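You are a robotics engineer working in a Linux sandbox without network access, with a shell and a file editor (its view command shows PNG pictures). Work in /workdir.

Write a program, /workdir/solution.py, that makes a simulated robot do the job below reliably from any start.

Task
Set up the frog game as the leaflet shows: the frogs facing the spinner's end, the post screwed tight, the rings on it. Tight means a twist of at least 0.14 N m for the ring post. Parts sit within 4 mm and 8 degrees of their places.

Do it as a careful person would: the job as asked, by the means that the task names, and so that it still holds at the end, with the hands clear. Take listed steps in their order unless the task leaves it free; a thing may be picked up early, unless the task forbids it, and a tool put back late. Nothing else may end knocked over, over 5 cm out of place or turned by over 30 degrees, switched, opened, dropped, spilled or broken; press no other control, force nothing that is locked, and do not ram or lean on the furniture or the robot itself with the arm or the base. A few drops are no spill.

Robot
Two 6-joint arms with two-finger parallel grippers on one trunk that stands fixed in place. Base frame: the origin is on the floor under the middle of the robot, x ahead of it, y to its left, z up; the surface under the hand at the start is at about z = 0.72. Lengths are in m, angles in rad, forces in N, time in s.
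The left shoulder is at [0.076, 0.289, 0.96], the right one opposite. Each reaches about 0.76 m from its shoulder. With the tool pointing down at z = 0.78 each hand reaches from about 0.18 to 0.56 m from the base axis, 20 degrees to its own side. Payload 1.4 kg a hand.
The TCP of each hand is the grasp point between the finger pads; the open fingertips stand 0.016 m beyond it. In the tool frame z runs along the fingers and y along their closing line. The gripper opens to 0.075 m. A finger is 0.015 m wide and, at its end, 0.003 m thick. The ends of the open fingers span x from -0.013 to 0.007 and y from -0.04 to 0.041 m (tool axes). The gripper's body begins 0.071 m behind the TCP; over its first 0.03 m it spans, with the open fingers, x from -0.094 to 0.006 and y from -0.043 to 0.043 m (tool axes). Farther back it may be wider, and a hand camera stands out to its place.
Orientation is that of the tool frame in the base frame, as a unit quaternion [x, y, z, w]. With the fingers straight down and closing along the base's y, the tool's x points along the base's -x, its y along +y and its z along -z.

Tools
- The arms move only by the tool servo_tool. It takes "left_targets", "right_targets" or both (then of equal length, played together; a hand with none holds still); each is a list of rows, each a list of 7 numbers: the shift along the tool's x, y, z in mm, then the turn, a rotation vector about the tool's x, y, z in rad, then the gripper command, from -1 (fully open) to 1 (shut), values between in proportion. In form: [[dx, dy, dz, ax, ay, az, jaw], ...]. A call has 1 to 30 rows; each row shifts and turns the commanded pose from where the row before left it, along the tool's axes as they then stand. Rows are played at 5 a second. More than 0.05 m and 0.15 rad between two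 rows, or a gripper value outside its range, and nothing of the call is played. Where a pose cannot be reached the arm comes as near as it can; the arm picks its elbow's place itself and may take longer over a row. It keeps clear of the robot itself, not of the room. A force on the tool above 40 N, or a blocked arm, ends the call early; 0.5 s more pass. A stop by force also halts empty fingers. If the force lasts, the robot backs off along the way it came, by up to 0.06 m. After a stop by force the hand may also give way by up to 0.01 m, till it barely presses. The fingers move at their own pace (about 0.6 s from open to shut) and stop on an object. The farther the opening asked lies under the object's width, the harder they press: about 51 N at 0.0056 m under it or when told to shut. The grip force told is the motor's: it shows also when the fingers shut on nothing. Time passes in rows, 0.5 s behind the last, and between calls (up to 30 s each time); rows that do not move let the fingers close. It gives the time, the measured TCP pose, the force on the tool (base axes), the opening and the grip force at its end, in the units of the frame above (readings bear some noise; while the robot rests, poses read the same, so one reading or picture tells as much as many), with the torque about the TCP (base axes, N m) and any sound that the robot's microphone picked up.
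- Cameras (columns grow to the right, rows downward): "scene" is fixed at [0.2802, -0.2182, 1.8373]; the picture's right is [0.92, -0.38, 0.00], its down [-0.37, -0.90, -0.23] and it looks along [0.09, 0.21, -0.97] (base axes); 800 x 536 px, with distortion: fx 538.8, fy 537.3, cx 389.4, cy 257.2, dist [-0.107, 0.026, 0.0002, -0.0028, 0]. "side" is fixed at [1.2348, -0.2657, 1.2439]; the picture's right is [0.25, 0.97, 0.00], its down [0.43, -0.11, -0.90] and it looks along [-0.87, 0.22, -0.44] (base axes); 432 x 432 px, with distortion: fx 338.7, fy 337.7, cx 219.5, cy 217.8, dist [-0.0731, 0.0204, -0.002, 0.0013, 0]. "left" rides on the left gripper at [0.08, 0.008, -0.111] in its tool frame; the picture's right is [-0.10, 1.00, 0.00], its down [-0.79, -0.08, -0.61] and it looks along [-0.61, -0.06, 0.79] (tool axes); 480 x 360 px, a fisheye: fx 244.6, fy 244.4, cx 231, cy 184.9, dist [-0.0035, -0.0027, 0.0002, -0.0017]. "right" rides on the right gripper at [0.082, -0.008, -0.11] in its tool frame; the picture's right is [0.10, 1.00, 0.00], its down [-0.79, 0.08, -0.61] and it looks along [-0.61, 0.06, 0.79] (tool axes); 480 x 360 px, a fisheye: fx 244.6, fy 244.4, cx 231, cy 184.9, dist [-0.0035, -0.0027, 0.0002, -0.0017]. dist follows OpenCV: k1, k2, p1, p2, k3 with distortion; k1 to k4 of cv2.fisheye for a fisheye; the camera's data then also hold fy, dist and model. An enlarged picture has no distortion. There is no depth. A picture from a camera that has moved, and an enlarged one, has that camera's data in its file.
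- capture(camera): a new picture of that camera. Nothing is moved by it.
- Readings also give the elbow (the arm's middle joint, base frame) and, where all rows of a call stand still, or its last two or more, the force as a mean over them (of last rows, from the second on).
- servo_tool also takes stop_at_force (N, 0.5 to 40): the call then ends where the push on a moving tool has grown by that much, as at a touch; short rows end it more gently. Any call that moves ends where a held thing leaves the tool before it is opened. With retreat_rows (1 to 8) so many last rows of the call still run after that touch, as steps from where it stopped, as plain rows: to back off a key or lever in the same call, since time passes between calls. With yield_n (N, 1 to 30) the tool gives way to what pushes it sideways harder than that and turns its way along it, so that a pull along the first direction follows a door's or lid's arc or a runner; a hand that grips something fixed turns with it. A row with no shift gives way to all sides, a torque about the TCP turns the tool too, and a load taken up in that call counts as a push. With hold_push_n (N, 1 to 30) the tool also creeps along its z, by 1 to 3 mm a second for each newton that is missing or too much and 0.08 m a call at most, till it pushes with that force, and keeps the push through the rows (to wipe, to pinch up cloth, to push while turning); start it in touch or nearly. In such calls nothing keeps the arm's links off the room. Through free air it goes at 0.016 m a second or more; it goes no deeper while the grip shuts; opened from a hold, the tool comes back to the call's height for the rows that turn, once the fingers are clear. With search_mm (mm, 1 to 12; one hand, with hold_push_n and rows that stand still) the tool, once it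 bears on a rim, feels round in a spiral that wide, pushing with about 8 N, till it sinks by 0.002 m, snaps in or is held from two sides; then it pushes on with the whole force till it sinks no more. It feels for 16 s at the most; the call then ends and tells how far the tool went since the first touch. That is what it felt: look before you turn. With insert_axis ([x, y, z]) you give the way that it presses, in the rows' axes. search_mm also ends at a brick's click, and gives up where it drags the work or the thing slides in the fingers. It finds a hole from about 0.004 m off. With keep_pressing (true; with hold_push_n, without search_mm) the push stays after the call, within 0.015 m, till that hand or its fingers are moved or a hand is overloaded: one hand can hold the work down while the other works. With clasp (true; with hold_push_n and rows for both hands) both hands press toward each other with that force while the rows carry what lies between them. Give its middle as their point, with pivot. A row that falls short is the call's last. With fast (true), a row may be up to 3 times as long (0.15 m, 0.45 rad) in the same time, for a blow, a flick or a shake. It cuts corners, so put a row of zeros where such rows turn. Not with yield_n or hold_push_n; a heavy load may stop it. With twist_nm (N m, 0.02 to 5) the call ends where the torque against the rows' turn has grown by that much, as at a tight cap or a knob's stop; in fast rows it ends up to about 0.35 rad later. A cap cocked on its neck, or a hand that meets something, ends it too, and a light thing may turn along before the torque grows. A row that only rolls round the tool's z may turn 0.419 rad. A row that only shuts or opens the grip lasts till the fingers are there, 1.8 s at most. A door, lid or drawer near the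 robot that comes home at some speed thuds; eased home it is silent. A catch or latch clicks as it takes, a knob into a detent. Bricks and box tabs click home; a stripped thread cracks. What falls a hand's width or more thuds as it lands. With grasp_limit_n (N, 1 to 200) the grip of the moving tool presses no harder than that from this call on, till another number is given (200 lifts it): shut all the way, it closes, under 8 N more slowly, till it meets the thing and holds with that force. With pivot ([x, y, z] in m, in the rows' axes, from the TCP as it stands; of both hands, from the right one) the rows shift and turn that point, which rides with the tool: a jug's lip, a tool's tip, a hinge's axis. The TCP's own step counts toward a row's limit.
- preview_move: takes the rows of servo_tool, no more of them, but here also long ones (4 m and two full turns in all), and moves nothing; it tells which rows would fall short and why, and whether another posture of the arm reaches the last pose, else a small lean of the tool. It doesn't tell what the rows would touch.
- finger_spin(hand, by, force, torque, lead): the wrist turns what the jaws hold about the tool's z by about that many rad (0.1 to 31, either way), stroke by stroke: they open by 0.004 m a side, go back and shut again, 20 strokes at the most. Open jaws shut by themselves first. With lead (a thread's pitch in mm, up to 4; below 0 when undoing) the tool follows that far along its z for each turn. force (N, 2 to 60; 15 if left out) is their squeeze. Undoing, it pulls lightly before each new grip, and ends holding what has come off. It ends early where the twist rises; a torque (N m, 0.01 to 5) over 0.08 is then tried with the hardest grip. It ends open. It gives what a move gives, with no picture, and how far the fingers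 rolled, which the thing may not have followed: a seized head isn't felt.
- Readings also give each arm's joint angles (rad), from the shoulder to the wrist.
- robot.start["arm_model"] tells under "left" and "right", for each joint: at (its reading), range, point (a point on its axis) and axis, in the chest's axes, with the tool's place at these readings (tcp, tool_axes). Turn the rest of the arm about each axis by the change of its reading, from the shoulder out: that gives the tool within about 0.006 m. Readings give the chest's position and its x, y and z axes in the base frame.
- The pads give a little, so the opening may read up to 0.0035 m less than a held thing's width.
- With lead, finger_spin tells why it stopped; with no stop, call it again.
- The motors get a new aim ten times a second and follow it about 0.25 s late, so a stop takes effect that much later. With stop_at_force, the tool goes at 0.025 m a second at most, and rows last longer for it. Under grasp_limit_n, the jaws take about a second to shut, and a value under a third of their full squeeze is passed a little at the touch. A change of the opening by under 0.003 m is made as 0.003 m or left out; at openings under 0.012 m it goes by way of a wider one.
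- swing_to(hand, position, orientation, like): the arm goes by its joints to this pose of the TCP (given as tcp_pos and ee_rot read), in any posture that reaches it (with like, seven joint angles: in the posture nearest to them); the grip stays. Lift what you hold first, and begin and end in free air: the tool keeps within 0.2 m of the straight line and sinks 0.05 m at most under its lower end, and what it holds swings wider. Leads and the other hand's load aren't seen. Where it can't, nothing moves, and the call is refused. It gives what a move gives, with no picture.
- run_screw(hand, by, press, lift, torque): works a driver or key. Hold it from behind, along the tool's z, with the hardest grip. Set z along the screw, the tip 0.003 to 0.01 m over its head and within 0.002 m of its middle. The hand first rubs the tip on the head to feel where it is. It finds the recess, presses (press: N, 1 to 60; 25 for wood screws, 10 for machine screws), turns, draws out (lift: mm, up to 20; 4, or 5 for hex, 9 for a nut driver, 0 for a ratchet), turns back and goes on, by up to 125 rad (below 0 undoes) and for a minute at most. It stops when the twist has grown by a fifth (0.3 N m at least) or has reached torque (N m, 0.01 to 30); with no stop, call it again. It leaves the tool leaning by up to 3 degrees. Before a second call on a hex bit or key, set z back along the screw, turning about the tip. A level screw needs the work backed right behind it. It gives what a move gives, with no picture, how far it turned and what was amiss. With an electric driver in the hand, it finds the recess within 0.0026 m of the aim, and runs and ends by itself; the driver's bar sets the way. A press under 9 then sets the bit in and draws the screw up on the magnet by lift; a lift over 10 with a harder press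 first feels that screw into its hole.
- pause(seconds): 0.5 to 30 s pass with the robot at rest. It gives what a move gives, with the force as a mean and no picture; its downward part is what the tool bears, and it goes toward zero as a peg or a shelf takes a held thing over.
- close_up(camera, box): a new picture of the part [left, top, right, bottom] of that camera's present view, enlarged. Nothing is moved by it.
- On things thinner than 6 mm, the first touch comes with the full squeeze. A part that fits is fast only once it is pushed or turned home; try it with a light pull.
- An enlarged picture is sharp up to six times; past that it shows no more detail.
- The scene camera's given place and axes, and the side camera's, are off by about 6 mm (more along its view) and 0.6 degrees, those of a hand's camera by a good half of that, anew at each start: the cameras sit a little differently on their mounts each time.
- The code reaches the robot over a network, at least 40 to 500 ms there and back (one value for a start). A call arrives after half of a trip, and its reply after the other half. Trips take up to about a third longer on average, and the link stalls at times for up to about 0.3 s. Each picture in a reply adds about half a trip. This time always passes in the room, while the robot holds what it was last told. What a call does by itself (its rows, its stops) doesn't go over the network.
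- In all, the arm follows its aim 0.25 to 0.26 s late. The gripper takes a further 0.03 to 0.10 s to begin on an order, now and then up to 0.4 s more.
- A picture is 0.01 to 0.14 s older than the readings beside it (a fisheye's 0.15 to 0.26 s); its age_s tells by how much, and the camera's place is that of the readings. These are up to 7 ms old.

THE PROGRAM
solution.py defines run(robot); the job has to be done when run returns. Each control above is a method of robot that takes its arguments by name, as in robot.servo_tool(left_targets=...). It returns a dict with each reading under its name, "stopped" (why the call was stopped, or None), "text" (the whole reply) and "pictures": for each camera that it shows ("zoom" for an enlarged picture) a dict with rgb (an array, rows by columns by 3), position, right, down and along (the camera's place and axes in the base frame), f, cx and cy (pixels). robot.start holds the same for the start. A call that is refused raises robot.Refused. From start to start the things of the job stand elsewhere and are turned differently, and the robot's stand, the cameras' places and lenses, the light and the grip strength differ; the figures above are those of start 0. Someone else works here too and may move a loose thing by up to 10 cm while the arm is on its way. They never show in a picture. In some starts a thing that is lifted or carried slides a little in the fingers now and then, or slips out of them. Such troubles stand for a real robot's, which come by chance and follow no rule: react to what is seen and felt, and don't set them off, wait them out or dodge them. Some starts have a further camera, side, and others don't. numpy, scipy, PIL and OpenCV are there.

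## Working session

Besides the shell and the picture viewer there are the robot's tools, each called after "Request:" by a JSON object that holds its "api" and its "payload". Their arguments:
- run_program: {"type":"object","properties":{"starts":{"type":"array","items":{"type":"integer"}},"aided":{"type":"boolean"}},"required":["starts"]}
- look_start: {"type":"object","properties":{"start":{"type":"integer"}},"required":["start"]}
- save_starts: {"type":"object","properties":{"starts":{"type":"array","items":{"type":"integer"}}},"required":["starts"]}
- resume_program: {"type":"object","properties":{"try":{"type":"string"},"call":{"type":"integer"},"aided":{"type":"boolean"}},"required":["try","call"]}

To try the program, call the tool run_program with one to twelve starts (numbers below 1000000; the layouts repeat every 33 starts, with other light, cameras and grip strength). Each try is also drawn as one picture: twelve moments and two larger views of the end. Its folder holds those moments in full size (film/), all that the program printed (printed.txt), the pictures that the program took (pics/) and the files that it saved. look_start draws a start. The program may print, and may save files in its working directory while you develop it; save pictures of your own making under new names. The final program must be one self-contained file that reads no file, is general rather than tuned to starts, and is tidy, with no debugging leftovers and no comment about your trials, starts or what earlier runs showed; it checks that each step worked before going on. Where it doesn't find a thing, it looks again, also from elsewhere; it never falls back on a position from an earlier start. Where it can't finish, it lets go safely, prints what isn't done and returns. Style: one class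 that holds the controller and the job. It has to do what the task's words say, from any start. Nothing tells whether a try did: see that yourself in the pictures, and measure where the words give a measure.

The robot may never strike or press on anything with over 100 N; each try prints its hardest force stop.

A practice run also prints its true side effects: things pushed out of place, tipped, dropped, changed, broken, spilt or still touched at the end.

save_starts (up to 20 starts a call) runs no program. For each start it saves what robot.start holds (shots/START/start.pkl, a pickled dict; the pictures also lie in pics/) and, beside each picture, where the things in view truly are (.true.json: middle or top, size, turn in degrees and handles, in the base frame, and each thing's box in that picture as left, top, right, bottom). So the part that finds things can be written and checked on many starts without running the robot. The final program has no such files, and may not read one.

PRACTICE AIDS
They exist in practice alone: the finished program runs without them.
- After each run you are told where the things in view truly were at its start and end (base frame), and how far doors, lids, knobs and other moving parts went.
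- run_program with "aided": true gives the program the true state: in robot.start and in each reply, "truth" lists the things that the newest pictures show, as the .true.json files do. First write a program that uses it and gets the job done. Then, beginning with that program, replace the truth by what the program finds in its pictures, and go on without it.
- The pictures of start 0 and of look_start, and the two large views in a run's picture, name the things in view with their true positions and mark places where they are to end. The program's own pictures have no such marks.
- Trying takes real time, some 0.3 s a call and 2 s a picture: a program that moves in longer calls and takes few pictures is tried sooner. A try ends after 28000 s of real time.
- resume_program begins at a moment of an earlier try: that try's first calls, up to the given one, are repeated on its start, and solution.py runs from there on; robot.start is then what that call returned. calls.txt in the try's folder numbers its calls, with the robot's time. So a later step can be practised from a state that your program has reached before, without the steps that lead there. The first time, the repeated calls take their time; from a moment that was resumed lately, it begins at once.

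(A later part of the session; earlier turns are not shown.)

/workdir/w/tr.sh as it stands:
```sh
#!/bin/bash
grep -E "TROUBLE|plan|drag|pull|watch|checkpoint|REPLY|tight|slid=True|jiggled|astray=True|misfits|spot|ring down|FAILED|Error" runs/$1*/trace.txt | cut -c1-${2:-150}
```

Request:
{"api": "run_program", "payload": {"starts": [42,21,22,23,24,25]}}

```text
start 42: the program ran to its end; ended at 1231 s after 671 calls; force stops 0; side effects: none; picture: runs/061_start42/film.png
truly, at the start (base frame, m): green game deck middle [0.49, 0.29, 0.76], turned -80.0 degrees; blue lane divider middle [0.568, -0.201, 0.748], turned -10.0 degrees; red side board middle [0.555, -0.276, 0.763], turned -10.0 degrees; blue lane divider middle [0.562, -0.239, 0.748], turned -10.0 degrees; red side board middle [0.548, -0.314, 0.763], turned -10.0 degrees; yellow back board middle [0.542, -0.351, 0.783], turned -10.0 degrees; game leg middle [0.28, 0.35, 0.77], turned -90.0 degrees; game leg middle [0.28, 0.298, 0.77], turned -90.0 degrees; game leg middle [0.28, 0.246, 0.77], turned -90.0 degrees; game leg middle [0.28, 0.194, 0.77], turned -90.0 degrees; large brass frog middle [0.609, -0.108, 0.749], turned -70.0 degrees; small brass frog middle [0.375, -0.294, 0.742], turned 119.0 degrees; small brass frog middle [0.296, -0.326, 0.742], turned 72.0 degrees; paddle spinner middle [0.341, -0.221, 0.73], turned 139.0 degrees; brass throwing ring middle [0.427, -0.168, 0.724], turned -126.0 degrees; brass throwing ring middle [0.56, -0.431, 0.724], turned 6.0 degrees
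truly, at the end (base frame, m): green game deck middle [0.455, 0.001, 0.823], turned -90.0 degrees; blue lane divider middle [0.454, -0.032, 0.752], turned 0.0 degrees; red side board middle [0.454, -0.102, 0.85], turned 0.0 degrees; blue lane divider middle [0.454, 0.032, 0.752], turned 0.0 degrees; red side board middle [0.454, 0.104, 0.85], turned 0.0 degrees; yellow back board middle [0.54, 0.001, 0.87], turned 90.0 degrees; game leg middle [0.371, -0.103, 0.775], turned 90.0 degrees; game leg middle [0.372, 0.103, 0.775], turned -180.0 degrees; game leg middle [0.538, -0.103, 0.775], turned 180.0 degrees; game leg middle [0.538, 0.103, 0.775], turned 0.0 degrees; large brass frog middle [0.49, 0.001, 0.842], turned -90.0 degrees; small brass frog middle [0.495, -0.06, 0.835], turned -91.0 degrees; small brass frog middle [0.495, 0.061, 0.835], turned -89.0 degrees; paddle spinner middle [0.406, 0.002, 0.832], turned 90.0 degrees; brass throwing ring middle [0.326, -0.085, 0.757], turned 90.0 degrees; brass throwing ring middle [0.326, -0.085, 0.775], turned 16.0 degrees
DONE

start 21: the program ran to its end; ended at 1163 s after 577 calls; force stops 0; side effects: none; picture: runs/061_start21/film.png
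truly, at the start (base frame, m): green game deck middle [0.497, 0.43, 0.76], turned -86.0 degrees; blue lane divider middle [0.563, -0.018, 0.748], turned 4.0 degrees; red side board middle [0.568, -0.094, 0.763], turned 4.0 degrees; blue lane divider middle [0.566, -0.056, 0.748], turned 4.0 degrees; red side board middle [0.57, -0.132, 0.763], turned 4.0 degrees; yellow back board middle [0.573, -0.17, 0.783], turned 4.0 degrees; game leg middle [0.305, 0.477, 0.77], turned -92.0 degrees; game leg middle [0.304, 0.425, 0.77], turned -92.0 degrees; game leg middle [0.302, 0.373, 0.77], turned -92.0 degrees; game leg middle [0.301, 0.321, 0.77], turned -92.0 degrees; large brass frog middle [0.301, -0.233, 0.749], turned 129.0 degrees; small brass frog middle [0.615, 0.049, 0.742], turned -22.0 degrees; small brass frog middle [0.608, -0.266, 0.742], turned -87.0 degrees; paddle spinner middle [0.387, -0.125, 0.73], turned -86.0 degrees; brass throwing ring middle [0.303, -0.039, 0.724], turned 11.0 degrees; brass throwing ring middle [0.43, -0.262, 0.724], turned -47.0 degrees
truly, at the end (base frame, m): green game deck middle [0.454, 0.15, 0.823], turned -90.0 degrees; blue lane divider middle [0.454, 0.182, 0.752], turned 0.0 degrees; red side board middle [0.454, 0.253, 0.85], turned 0.0 degrees; blue lane divider middle [0.454, 0.118, 0.752], turned -1.0 degrees; red side board middle [0.452, 0.047, 0.85], turned 0.0 degrees; yellow back board middle [0.539, 0.149, 0.87], turned 90.0 degrees; game leg middle [0.537, 0.047, 0.775], turned 180.0 degrees; game leg middle [0.371, 0.047, 0.775], turned 90.0 degrees; game leg middle [0.538, 0.253, 0.775], turned 0.0 degrees; game leg middle [0.372, 0.253, 0.775], turned 180.0 degrees; large brass frog middle [0.489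, 0.149, 0.842], turned -90.0 degrees; small brass frog middle [0.494, 0.21, 0.835], turned -89.0 degrees; small brass frog middle [0.494, 0.09, 0.835], turned -91.0 degrees; paddle spinner middle [0.405, 0.151, 0.832], turned -90.0 degrees; brass throwing ring middle [0.326, 0.067, 0.757], turned -121.0 degrees; brass throwing ring middle [0.326, 0.066, 0.766], turned -151.0 degrees
DONE

start 22: the program ran to its end; ended at 1173 s after 609 calls; force stops 0; side effects: none; picture: runs/061_start22/film.png
truly, at the start (base frame, m): green game deck middle [0.541, 0.367, 0.76], turned -101.0 degrees; blue lane divider middle [0.569, -0.113, 0.748], turned -3.0 degrees; red side board middle [0.566, -0.189, 0.763], turned -3.0 degrees; blue lane divider middle [0.568, -0.151, 0.748], turned -3.0 degrees; red side board middle [0.564, -0.227, 0.763], turned -3.0 degrees; yellow back board middle [0.563, -0.265, 0.783], turned -3.0 degrees; game leg middle [0.333, 0.406, 0.77], turned -85.0 degrees; game leg middle [0.337, 0.354, 0.77], turned -85.0 degrees; game leg middle [0.342, 0.303, 0.77], turned -85.0 degrees; game leg middle [0.346, 0.251, 0.77], turned -85.0 degrees; large brass frog middle [0.382, -0.193, 0.749], turned -62.0 degrees; small brass frog middle [0.406, -0.277, 0.742], turned 49.0 degrees; small brass frog middle [0.424, -0.123, 0.742], turned -87.0 degrees; paddle spinner middle [0.339, -0.298, 0.73], turned 43.0 degrees; brass throwing ring middle [0.471, -0.338, 0.724], turned -128.0 degrees; brass throwing ring middle [0.317, 0.059, 0.724], turned 156.0 degrees
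truly, at the end (base frame, m): green game deck middle [0.493, 0.039, 0.823], turned -92.0 degrees; blue lane divider middle [0.492, 0.008, 0.752], turned -2.0 degrees; red side board middle [0.496, 0.142, 0.85], turned -2.0 degrees; blue lane divider middle [0.494, 0.072, 0.752], turned -2.0 degrees; red side board middle [0.489, -0.064, 0.85], turned -2.0 degrees; yellow back board middle [0.578, 0.037, 0.87], turned 88.0 degrees; game leg middle [0.58, 0.14, 0.775], turned 178.0 degrees; game leg middle [0.407, -0.06, 0.775], turned -92.0 degrees; game leg middle [0.414, 0.146, 0.775], turned -92.0 degrees; game leg middle [0.573, -0.066, 0.775], turned 178.0 degrees; large brass frog middle [0.529, 0.038, 0.842], turned -92.0 degrees; small brass frog middle [0.536, 0.097, 0.835], turned -92.0 degrees; small brass frog middle [0.532, -0.022, 0.835], turned -93.0 degrees; paddle spinner middle [0.445, 0.039, 0.832], turned 88.0 degrees; brass throwing ring middle [0.363, -0.04, 0.766], turned 121.0 degrees; brass throwing ring middle [0.363, -0.04, 0.775], turned 151.0 degrees
DONE

start 23: the program ran to its end; ended at 682 s after 377 calls; force stops 0; side effects: none; picture: runs/061_start23/film.png
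truly, at the start (base frame, m): green game deck middle [0.555, 0.42, 0.76], turned -94.0 degrees; blue lane divider middle [0.67, -0.029, 0.748], turned -3.0 degrees; red side board middle [0.667, -0.105, 0.763], turned -3.0 degrees; blue lane divider middle [0.669, -0.067, 0.748], turned -3.0 degrees; red side board middle [0.665, -0.143, 0.763], turned -3.0 degrees; yellow back board middle [0.663, -0.181, 0.783], turned -3.0 degrees; game leg middle [0.365, 0.507, 0.77], turned -94.0 degrees; game leg middle [0.362, 0.455, 0.77], turned -94.0 degrees; game leg middle [0.358, 0.403, 0.77], turned -94.0 degrees; game leg middle [0.355, 0.351, 0.77], turned -94.0 degrees; large brass frog middle [0.498, -0.156, 0.749], turned -78.0 degrees; small brass frog middle [0.467, -0.234, 0.742], turned -64.0 degrees; small brass frog middle [0.752, -0.285, 0.742], turned 117.0 degrees; paddle spinner middle [0.383, -0.303, 0.73], turned 149.0 degrees; brass throwing ring middle [0.362, -0.107, 0.724], turned -144.0 degrees; brass throwing ring middle [0.424, -0.159, 0.724], turned -83.0 degrees
truly, at the end (base frame, m): green game deck middle [0.472, 0.129, 0.823], turned -87.0 degrees; blue lane divider middle [0.474, 0.098, 0.752], turned 3.0 degrees; red side board middle [0.667, -0.105, 0.763], turned -3.0 degrees; blue lane divider middle [0.471, 0.161, 0.752], turned 3.0 degrees; red side board middle [0.665, -0.143, 0.763], turned -3.0 degrees; yellow back board middle [0.663, -0.181, 0.783], turned -3.0 degrees; game leg middle [0.56, 0.03, 0.775], turned -87.0 degrees; game leg middle [0.385, 0.228, 0.775], turned 93.0 degrees; game leg middle [0.551, 0.236, 0.775], turned -87.0 degrees; game leg middle [0.394, 0.023, 0.775], turned -87.0 degrees; large brass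 frog middle [0.508, 0.131, 0.842], turned -88.0 degrees; small brass frog middle [0.509, 0.191, 0.835], turned -87.0 degrees; small brass frog middle [0.752, -0.285, 0.742], turned 117.0 degrees; paddle spinner middle [0.383, -0.303, 0.73], turned 149.0 degrees; brass throwing ring middle [0.362, -0.107, 0.724], turned -144.0 degrees; brass throwing ring middle [0.424, -0.159, 0.724], turned -83.0 degrees
FAILED no way was found to take the small frog to its place

start 24: the program ran to its end; ended at 865 s after 426 calls; force stops 0; side effects: none; picture: runs/061_start24/film.png
truly, at the start (base frame, m): green game deck middle [0.559, 0.395, 0.76], turned -90.0 degrees; blue lane divider middle [0.537, -0.07, 0.748], turned 11.0 degrees; red side board middle [0.551, -0.145, 0.763], turned 11.0 degrees; blue lane divider middle [0.544, -0.108, 0.748], turned 11.0 degrees; red side board middle [0.558, -0.182, 0.763], turned 11.0 degrees; yellow back board middle [0.565, -0.22, 0.783], turned 11.0 degrees; game leg middle [0.382, 0.431, 0.77], turned -92.0 degrees; game leg middle [0.381, 0.379, 0.77], turned -92.0 degrees; game leg middle [0.379, 0.327, 0.77], turned -92.0 degrees; game leg middle [0.377, 0.275, 0.77], turned -92.0 degrees; large brass frog middle [0.401, -0.325, 0.749], turned -13.0 degrees; small brass frog middle [0.697, -0.032, 0.742], turned 34.0 degrees; small brass frog middle [0.397, -0.114, 0.742], turned -48.0 degrees; paddle spinner middle [0.693, -0.327, 0.73], turned 175.0 degrees; brass throwing ring middle [0.675, -0.154, 0.724], turned 159.0 degrees; brass throwing ring middle [0.434, -0.208, 0.724], turned 56.0 degrees
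truly, at the end (base frame, m): green game deck middle [0.524, 0.085, 0.823], turned -90.0 degrees; blue lane divider middle [0.523, 0.118, 0.752], turned -1.0 degrees; red side board middle [0.551, -0.145, 0.763], turned 11.0 degrees; blue lane divider middle [0.523, 0.053, 0.752], turned -1.0 degrees; red side board middle [0.558, -0.182, 0.763], turned 11.0 degrees; yellow back board middle [0.565, -0.22, 0.783], turned 11.0 degrees; game leg middle [0.607, 0.188, 0.775], turned -90.0 degrees; game leg middle [0.606, -0.018, 0.775], turned -90.0 degrees; game leg middle [0.44, -0.017, 0.775], turned -90.0 degrees; game leg middle [0.441, 0.189, 0.775], turned -90.0 degrees; large brass frog middle [0.56, 0.084, 0.842], turned -91.0 degrees; small brass frog middle [0.419, -0.068, 0.733], turned -129.0 degrees; small brass frog middle [0.398, -0.114, 0.742], turned -47.0 degrees; paddle spinner middle [0.693, -0.327, 0.73], turned 175.0 degrees; brass throwing ring middle [0.675, -0.154, 0.724], turned 159.0 degrees; brass throwing ring middle [0.434, -0.208, 0.724], turned 56.0 degrees
FAILED no way was found to take the small frog to its place

start 25: the program ran to its end; ended at 1588 s after 694 calls; force stops 0; side effects: none; picture: runs/061_start25/film.png
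truly, at the start (base frame, m): green game deck middle [0.489, 0.416, 0.76], turned -84.0 degrees; blue lane divider middle [0.517, -0.056, 0.748], turned 0.0 degrees; red side board middle [0.517, -0.132, 0.763], turned 0.0 degrees; blue lane divider middle [0.517, -0.094, 0.748], turned 0.0 degrees; red side board middle [0.516, -0.17, 0.763], turned 0.0 degrees; yellow back board middle [0.516, -0.208, 0.783], turned 0.0 degrees; game leg middle [0.336, 0.427, 0.77], turned -104.0 degrees; game leg middle [0.323, 0.377, 0.77], turned -104.0 degrees; game leg middle [0.31, 0.326, 0.77], turned -104.0 degrees; game leg middle [0.297, 0.276, 0.77], turned -104.0 degrees; large brass frog middle [0.649, 0.024, 0.749], turned 40.0 degrees; small brass frog middle [0.484, -0.36, 0.742], turned 90.0 degrees; small brass frog middle [0.285, -0.347, 0.742], turned 64.0 degrees; paddle spinner middle [0.483, -0.271, 0.73], turned 136.0 degrees; brass throwing ring middle [0.333, -0.105, 0.724], turned -137.0 degrees; brass throwing ring middle [0.369, -0.35, 0.724], turned 179.0 degrees
truly, at the end (base frame, m): green game deck middle [0.454, 0.101, 0.823], turned -90.0 degrees; blue lane divider middle [0.454, 0.132, 0.752], turned 0.0 degrees; red side board middle [0.29, -0.172, 0.723], turned -9.0 degrees; blue lane divider middle [0.454, 0.068, 0.752], turned 0.0 degrees; red side board middle [0.455, 0.204, 0.85], turned 0.0 degrees; yellow back board middle [0.538, 0.1, 0.87], turned 90.0 degrees; game leg middle [0.538, 0.203, 0.775], turned 180.0 degrees; game leg middle [0.537, -0.003, 0.775], turned 180.0 degrees; game leg middle [0.371, -0.002, 0.775], turned 180.0 degrees; game leg middle [0.372, 0.204, 0.775], turned 90.0 degrees; large brass frog middle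 [0.49, 0.101, 0.842], turned -90.0 degrees; small brass frog middle [0.494, 0.041, 0.835], turned -90.0 degrees; small brass frog middle [0.494, 0.161, 0.835], turned -90.0 degrees; paddle spinner middle [0.405, 0.102, 0.832], turned 90.0 degrees; brass throwing ring middle [0.333, -0.105, 0.724], turned -137.0 degrees; brass throwing ring middle [0.369, -0.35, 0.724], turned 179.0 degrees
FAILED no side board was found
```

```bash
cd /workdir; for s in 23 24; do echo "=== $s"; w/tr.sh 061_start$s 170 | grep -v tighten; done
```

```text
=== 23
[8 9s] spot small frog sup=0.82 n=289 sh=1.00 at=[ 470.89 -227.97  720.  ]
[8 9s] spot large frog sup=0.85 n=415 sh=1.00 at=[ 502.  -149.3  720. ]
[8 9s] spot ring sup=0.86 n=150 sh=1.00 at=[ 365.31 -100.19  720.  ]
[8 9s] spot ring sup=0.87 n=150 sh=1.00 at=[ 343.7  -222.91  720.  ]
[8 9s] spot ring sup=0.89 n=150 sh=1.00 at=[ 427.35 -151.78  720.  ]
[8 9s] spot post sup=0.85 n=212 sh=1.00 at=[525.02 -11.18 733.6 ]
[8 9s] spot spinner sup=0.78 n=239 sh=1.00 at=[ 386.5  -296.95  730.25]
[9 9s] spot ring sup=0.91 n=151 sh=1.00 at=[ 520.57 -283.55  720.  ]
[14 9s] spot small frog sup=0.85 n=278 sh=1.00 at=[ 757.04 -279.79  720.  ]
[25 45s] misfits m=[0.84 0.63 1.15 1.07 0.52] off=[ -6.24   1.22  -2.63 -60.21   9.46  22.82] base=[-9.76  8.59  3.1  -1.81 -2.36  0.  ]
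[37 73s] misfits m=[0.72 0.92 0.46 1.1  0.99] off=[ -9.87  11.64  -6.56 -90.7   -7.82  62.38] base=[-16.68  10.     2.66  -4.95  -6.44   0.  ]
== checkpoint -1 call 37 cpu 24
[37 73s] pull hand=left point=[  0. -96.  26.] way=[-34.64 -20.     0.  ] cost=11.71
[45 94s] drag pull=[-3.66 -2.22  0.  ] gone=3.27 off=[ 1.37 -3.4  -2.04 -0.62 -0.07 -0.11]
[46 95s] drag pull=[-4.12 -2.59  0.  ] gone=4.59 off=[ 2.05 -4.35 -1.43 -0.2  -0.23 -0.08]
[47 96s] drag pull=[-4.25 -2.82  0.  ] gone=8.18 off=[ 3.23 -7.68 -1.59 -0.35 -0.22  0.13]
[48 97s] drag pull=[-4.58 -3.1   0.  ] gone=10.53 off=[ 4.37 -9.56 -1.73 -0.43 -0.23  0.35]
[49 98s] drag pull=[-4.74 -3.34  0.  ] gone=13.91 off=[  5.42 -12.62  -1.7   -0.42  -0.25   0.6 ]
[50 99s] drag pull=[-4.78 -3.49  0.  ] gone=18.2 off=[  7.23 -16.36  -2.17  -0.53  -0.43   0.89]
[51 100s] drag pull=[-4.81 -3.53  0.  ] gone=22.93 off=[  9.24 -20.16  -1.89  -0.51  -0.48   1.43]
[52 101s] drag pull=[-4.94 -3.56  0.  ] gone=27.14 off=[ 11.03 -23.68  -1.78  -0.52  -0.58   1.79]
[53 102s] drag pull=[-4.98 -3.61  0.  ] gone=31.73 off=[ 12.78 -27.79  -1.86  -0.47  -0.69   1.99]
[54 103s] drag pull=[-5.04 -3.69  0.  ] gone=36.21 off=[ 14.76 -31.73  -1.86  -0.45  -0.81   2.12]
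[55 104s] drag pull=[-4.88 -3.66  0.  ] gone=42.14 off=[ 17.27 -36.93  -1.79  -0.44  -1.02   2.39]
[60 111s] dragged moved=[ 14.6  -32.7   -0.     0.     0.     2.29]
[60 111s] pull hand=left point=[116.  48.  26.] way=[ 2.59 -9.66  0.  ] cost=10.89
[67 123s] drag pull=[ 1.43 -3.99  0.  ] gone=3.6 off=[ 4.   -1.41  0.2  -0.83 -0.33 -0.15]
[68 124s] drag pull=[ 1.86 -4.64  0.  ] gone=3.96 off=[ 4.32 -1.46  1.08 -1.18 -0.04  0.13]
[69 125s] drag pull=[ 2.27 -5.06  0.  ] gone=5.75 off=[ 6.19 -1.46  0.77 -1.26 -0.11  0.17]
[70 126s] drag pull=[ 2.63 -5.52  0.  ] gone=7.43 off=[ 7.81 -0.53  0.63 -1.26 -0.4   0.06]
[71 127s] drag pull=[ 2.97 -5.86  0.  ] gone=9.38 off=[ 9.73 -0.    0.94 -1.23 -0.55  0.02]
[76 136s] dragged moved=[ 21.02 -32.93  -0.     0.     0.     2.81]
== checkpoint 0 call 76 cpu 32
[76 136s] plan divider hand=right cost=3.84 rest=False tilt=42.0 rough=False
== checkpoint 1 call 99 cpu 36
[99 181s] plan divider hand=right cost=3.1 rest=False tilt=50.0 rough=False
== checkpoint 2 call 125 cpu 39
[125 224s] plan leg hand=left cost=1.54 rest=False tilt=26.0 rough=False
== checkpoint 3 call 145 cpu 41
[145 259s] plan leg hand=left cost=1.96 rest=False tilt=42.0 rough=False
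== checkpoint 4 call 171 cpu 43
[171 297s] plan leg hand=left cost=0.97 rest=False tilt=18.0 rough=False
== checkpoint 5 call 193 cpu 45
[193 329s] plan leg hand=left cost=0.73 rest=False tilt=2.0 rough=False
== checkpoint 6 call 213 cpu 47
[213 363s] plan post hand=right cost=6.19 rest=True tilt=47.5 rough=False
[227 395s] plan post hand=right cost=1.33 rest=False tilt=0.0 rough=False
== checkpoint 7 call 295 cpu 54
[295 537s] plan deck hand=left cost=1.45 rest=False tilt=18.0 rough=False
== checkpoint 8 call 312 cpu 59
[312 568s] plan large frog hand=right cost=5.62 rest=False tilt=50.0 rough=False
== checkpoint 9 call 339 cpu 64
[339 611s] plan small frog hand=right cost=5.69 rest=True tilt=10.0 rough=False
[352 635s] plan small frog hand=left cost=2.58 rest=False tilt=34.0 rough=False
== checkpoint 10 call 371 cpu 69
[371 671s] TROUBLE no way was found to take the small frog to its place 
[372 673s] TROUBLE no way was found to take the small frog to its place 
[373 675s] TROUBLE no way was found to take the small frog to its place 
[374 677s] TROUBLE no way was found to take the small frog to its place 
    g.complete(STEPS[k]);checkpoint(g,k+1)
    raise RuntimeError(f'no way was found to take the {step.kind.name} to its place')
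RuntimeError: no way was found to take the small frog to its place
=== 24
[8 9s] spot small frog sup=0.78 n=276 sh=1.00 at=[ 394.93 -117.18  720.  ]
[8 9s] spot large frog sup=0.83 n=391 sh=1.00 at=[ 399.42 -330.37  720.  ]
[8 9s] spot ring sup=0.87 n=151 sh=1.00 at=[ 432.97 -211.74  720.  ]
[10 9s] spot small frog sup=0.85 n=236 sh=1.00 at=[696.79 -33.82 720.  ]
[10 9s] spot ring sup=0.91 n=151 sh=1.00 at=[ 674.93 -157.49  720.  ]
[10 9s] spot ring sup=0.88 n=150 sh=1.00 at=[ 594.82 -340.37  720.  ]
[11 9s] spot ring sup=0.93 n=150 sh=1.00 at=[ 524.28 -345.98  720.  ]
[11 9s] spot spinner sup=0.82 n=236 sh=1.00 at=[ 693.55 -331.07  730.25]
[28 54s] misfits m=[0.63 0.58 0.7  0.48 0.77] off=[ 12.8    6.85   2.9  -30.02 -15.63   4.17] base=[-4.55 -0.93  2.59  2.14 -6.37  0.  ]
[40 83s] misfits m=[1.41 1.15 1.28 0.63 0.99] off=[ -7.29   3.83   2.84  23.49   3.56 -26.99] base=[ 7.3  -5.93 -2.3  -4.47 -6.65  0.  ]
[42 87s] spot post sup=0.78 n=211 sh=1.00 at=[ 511.43 -282.7   733.6 ]
== checkpoint -1 call 42 cpu 31
[42 87s] pull hand=right point=[ 66. -96.  26.] way=[-28.98  -7.76   0.  ] cost=8.35
[48 99s] drag pull=[-3.72 -1.2   0.  ] gone=5.62 off=[ 0.14 -5.76 -0.29 -0.11  0.38 -0.04]
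[49 100s] drag pull=[-3.98 -1.51  0.  ] gone=8.54 off=[ 1.49 -8.09 -0.99 -0.21  0.56 -0.55]
[50 101s] drag pull=[-4.06 -1.76  0.  ] gone=12.65 off=[  3.23 -11.53  -0.21  -0.29   0.92  -1.04]
[51 102s] drag pull=[-4.23 -2.1   0.  ] gone=16.08 off=[  4.77 -14.29  -0.39  -0.34   0.9   -1.64]
[52 103s] drag pull=[-4.41 -2.39  0.  ] gone=19.5 off=[  6.7  -17.    -0.15  -0.33   1.06  -2.09]
[53 104s] drag pull=[-4.37 -2.63  0.  ] gone=24.38 off=[  9.03 -21.09  -0.6   -0.41   0.89  -2.73]
[54 106s] drag pull=[-4.63 -2.88  0.  ] gone=27.42 off=[ 10.77 -23.67  -1.41  -0.5    0.76  -3.  ]
[55 107s] drag pull=[-4.72 -3.04  0.  ] gone=31.17 off=[ 12.4  -26.96  -1.17  -0.53   0.82  -3.27]
[60 115s] dragged moved=[ 12.68 -22.52   0.     0.     0.    -3.75]
[60 115s] pull hand=left point=[-116.    0.   26.] way=[-19.32  -5.18   0.  ] cost=5.98
[67 135s] drag pull=[-3.93 -0.96  0.  ] gone=4.7 off=[ 2.1  -4.2  -0.    0.17 -0.13 -0.  ]
[68 136s] drag pull=[-4.34 -1.15  0.  ] gone=6.96 off=[ 1.8  -5.2  -0.11  0.61 -0.13  0.63]
[69 137s] drag pull=[-4.49 -1.46  0.  ] gone=10.5 off=[ 1.75 -7.93 -1.53  0.08  0.06  1.24]
[70 138s] drag pull=[-4.75 -1.83  0.  ] gone=13.35 off=[ 2.56 -9.66 -1.35  0.04 -0.03  1.74]
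[71 139s] drag pull=[-5.03 -2.25  0.  ] gone=15.98 off=[  3.05 -11.33  -1.14  -0.    -0.15   2.22]
[72 140s] drag pull=[-5.2  -2.59  0.  ] gone=19.42 off=[  4.48 -13.2   -0.88  -0.07  -0.12   2.86]
[77 149s] dragged moved=[ 15.03 -32.61   0.     0.     0.    -0.36]
== checkpoint 0 call 77 cpu 41
[77 149s] plan divider hand=left cost=2.64 rest=False tilt=42.0 rough=False
== checkpoint 1 call 101 cpu 44
[101 191s] plan divider hand=right cost=2.22 rest=False tilt=34.0 rough=False
== checkpoint 2 call 127 cpu 47
[127 238s] plan small frog hand=right cost=18.81 rest=True tilt=52.0 rough=True
[135 257s] held small frog sup=0.69 n=202 sh=0.94 off=[-3.45  2.29  2.11 -1.81  0.9  -1.09] slid=True
[139 263s] plan leg hand=left cost=1.93 rest=False tilt=34.0 rough=False
== checkpoint 3 call 162 cpu 55
[162 303s] plan leg hand=left cost=3.09 rest=False tilt=50.0 rough=False
== checkpoint 4 call 186 cpu 57
[186 342s] plan leg hand=left cost=1.3 rest=False tilt=26.0 rough=False
== checkpoint 5 call 205 cpu 60
[205 375s] plan leg hand=left cost=0.78 rest=False tilt=2.0 rough=False
== checkpoint 6 call 225 cpu 61
[225 408s] plan post hand=right cost=11.89 rest=True tilt=15.03 rough=False
[239 439s] plan post hand=right cost=7.34 rest=True tilt=47.5 rough=False
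[254 475s] plan post hand=right cost=1.25 rest=False tilt=0.0 rough=False
[262] REPLY stopped in row 6 (right hand): the held thing left the tool; the commanded pose is now the measured one []
[263 493s] TROUBLE the right arm was stopped: stopped in row 6 (right hand): the held thing left the tool; the commanded pose is now the measured one 
[266 498s] spot post sup=0.74 n=171 sh=1.00 at=[359.34 -94.37 733.6 ]
[266 498s] plan post hand=right cost=5.99 rest=True tilt=47.5 rough=False
[282 530s] plan post hand=right cost=1.25 rest=False tilt=0.0 rough=False
== checkpoint 7 call 344 cpu 83
[344 676s] plan deck hand=left cost=1.56 rest=False tilt=18.0 rough=False
== checkpoint 8 call 361 cpu 88
[361 708s] plan large frog hand=right cost=4.23 rest=False tilt=50.0 rough=False
[371 739s] TROUBLE the deck is not seen where it was 
== checkpoint 9 call 391 cpu 99
[391 783s] plan small frog hand=right cost=5.95 rest=True tilt=18.0 rough=False
[405 815s] plan small frog hand=left cost=2.86 rest=False tilt=42.0 rough=False
[415] REPLY stopped in row 6 (left hand): the held thing left the tool; the commanded pose is now the measured one []
[416 840s] TROUBLE the left arm was stopped: stopped in row 6 (left hand): the held thing left the tool; the commanded pose is now the measured one 
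[420 852s] spot small frog sup=0.82 n=224 sh=1.00 at=[399.95 -58.05 739.65]
[420 852s] TROUBLE no way was found to take the small frog to its place 
[421 855s] TROUBLE no way was found to take the small frog to its place 
[422 857s] TROUBLE no way was found to take the small frog to its place 
[423 858s] TROUBLE no way was found to take the small frog to its place 
    g.complete(STEPS[k]);checkpoint(g,k+1)
    raise RuntimeError(f'no way was found to take the {step.kind.name} to its place')
RuntimeError: no way was found to take the small frog to its place
```

```bash
cd /workdir && for s in 25; do echo "=== $s"; w/tr.sh 061_start$s 170 | grep -v tighten; done
```

```text
=== 25
[8 10s] spot ring sup=0.89 n=151 sh=1.00 at=[ 357.36 -343.28  720.  ]
[8 10s] spot small frog sup=0.83 n=285 sh=1.00 at=[ 472.63 -352.54  720.  ]
[8 10s] spot ring sup=0.85 n=151 sh=1.00 at=[320.7  -98.42 720.  ]
[8 10s] spot ring sup=0.88 n=150 sh=1.00 at=[ 285.56 -243.16  720.  ]
[8 10s] spot ring sup=0.87 n=150 sh=1.00 at=[245.2  -70.36 720.  ]
[8 10s] spot spinner sup=0.85 n=189 sh=0.81 at=[ 471.66 -263.91  730.25]
[9 10s] spot post sup=0.89 n=203 sh=1.00 at=[ 570.35 -336.86  733.6 ]
[10 10s] spot small frog sup=0.71 n=286 sh=1.00 at=[ 272.64 -340.44  720.  ]
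[13 10s] spot large frog sup=0.68 n=358 sh=1.00 at=[637.66  31.94 720.  ]
[24 60s] misfits m=[0.85 0.84 0.58 0.85 0.8 ] off=[ 10.54   6.9    6.93 -92.13 -20.92 -40.66] base=[-26.5    8.04   4.25   0.1   -9.25   0.  ]
[36 92s] misfits m=[0.91 1.07 1.18 0.85 0.85] off=[  2.45   4.15  13.58  48.39 -11.44  15.96] base=[ 12.09  -0.09  -4.3   -8.39 -12.92   0.  ]
== checkpoint -1 call 36 cpu 28
== checkpoint 0 call 36 cpu 28
[36 92s] plan large frog hand=left cost=15.69 rest=True tilt=48.0 rough=True
[44 117s] TROUBLE the left hand has met something 
[51 132s] plan divider hand=left cost=2.01 rest=False tilt=34.0 rough=False
== checkpoint 1 call 73 cpu 36
[73 177s] plan divider hand=right cost=1.85 rest=False tilt=26.0 rough=False
== checkpoint 2 call 95 cpu 40
[95 229s] plan leg hand=left cost=1.53 rest=False tilt=26.0 rough=False
== checkpoint 3 call 116 cpu 42
[116 272s] plan leg hand=left cost=2.1 rest=False tilt=34.0 rough=False
== checkpoint 4 call 137 cpu 44
[137 311s] plan leg hand=left cost=0.95 rest=False tilt=10.0 rough=False
== checkpoint 5 call 159 cpu 47
[159 352s] plan leg hand=left cost=0.65 rest=False tilt=2.0 rough=False
== checkpoint 6 call 182 cpu 49
[182 396s] plan post hand=right cost=9.27 rest=True tilt=7.5 rough=False
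[195 435s] plan post hand=right cost=5.36 rest=True tilt=47.5 rough=False
[211 471s] plan post hand=right cost=0.87 rest=False tilt=0.0 rough=False
== checkpoint 7 call 274 cpu 68
[274 631s] plan deck hand=left cost=1.29 rest=False tilt=18.0 rough=False
== checkpoint 8 call 291 cpu 73
[291 668s] plan large frog hand=right cost=2.75 rest=False tilt=42.0 rough=False
[294 680s] TROUBLE the large frog is not seen where it was 
[297 686s] plan large frog hand=right cost=4.57 rest=True tilt=2.0 rough=False
[309 720s] plan large frog hand=left cost=1.78 rest=False tilt=26.0 rough=False
== checkpoint 9 call 333 cpu 82
[333 771s] plan small frog hand=right cost=5.42 rest=True tilt=14.0 rough=False
[347 810s] plan small frog hand=left cost=2.19 rest=False tilt=26.0 rough=False
== checkpoint 10 call 370 cpu 94
[370 859s] plan small frog hand=right cost=5.73 rest=True tilt=10.0 rough=False
[385 897s] plan small frog hand=left cost=2.44 rest=False tilt=34.0 rough=False
== checkpoint 11 call 409 cpu 104
[409 947s] plan spinner hand=right cost=3.5 rest=False tilt=50.0 rough=False
== checkpoint 12 call 428 cpu 109
[428 991s] plan back board hand=right cost=3.58 rest=False tilt=58.0 rough=False
[448 1037s] jiggled  low=[-0.47 -1.14  4.61] high=[-0.45 -0.83  7.09] rot=[0.04 0.83 0.1 ] sides=[ 1 -1]
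[452 1047s]   other sup=0.65 n=209 sh=0.75 off=[-15.58 -12.42  15.5   -4.84   9.51   2.9 ] z=[16.14 17.03 29.95] astray=True
[454 1051s]   other sup=0.67 n=207 sh=0.76 off=[-10.46  -5.44  10.8   -3.17   5.41  -2.17] z=[ 8.85 11.04 18.87] astray=True
[454 1051s] plan back board hand=right cost=4.14 rest=False tilt=71.36 rough=False
[464 1072s] watch none 
== checkpoint 13 call 476 cpu 118
[476 1097s] plan side board hand=left cost=3.3 rest=False tilt=50.0 rough=False
[488] REPLY stopped in row 5 (left hand): the held thing left the tool; the commanded pose is now the measured one []
[489 1137s] TROUBLE the left arm was stopped: stopped in row 5 (left hand): the held thing left the tool; the commanded pose is now the measured one 
[523 1207s] plan side board hand=left cost=4.43 rest=False tilt=58.0 rough=False
[538 1260s] watch sup=0.93 n=195 sh=0.87 off=[-0.12 -0.99  0.13 -0.63 -0.68 -0.33]
== checkpoint 14 call 553 cpu 147
[586 1355s] TROUBLE no side board was found 
[621 1430s] TROUBLE no side board was found 
[656 1506s] TROUBLE no side board was found 
[691 1580s] TROUBLE no side board was found 
    g.complete(STEPS[k]);checkpoint(g,k+1)
    raise RuntimeError(f'no {step.kind.name} was found')
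RuntimeError: no side board was found
```

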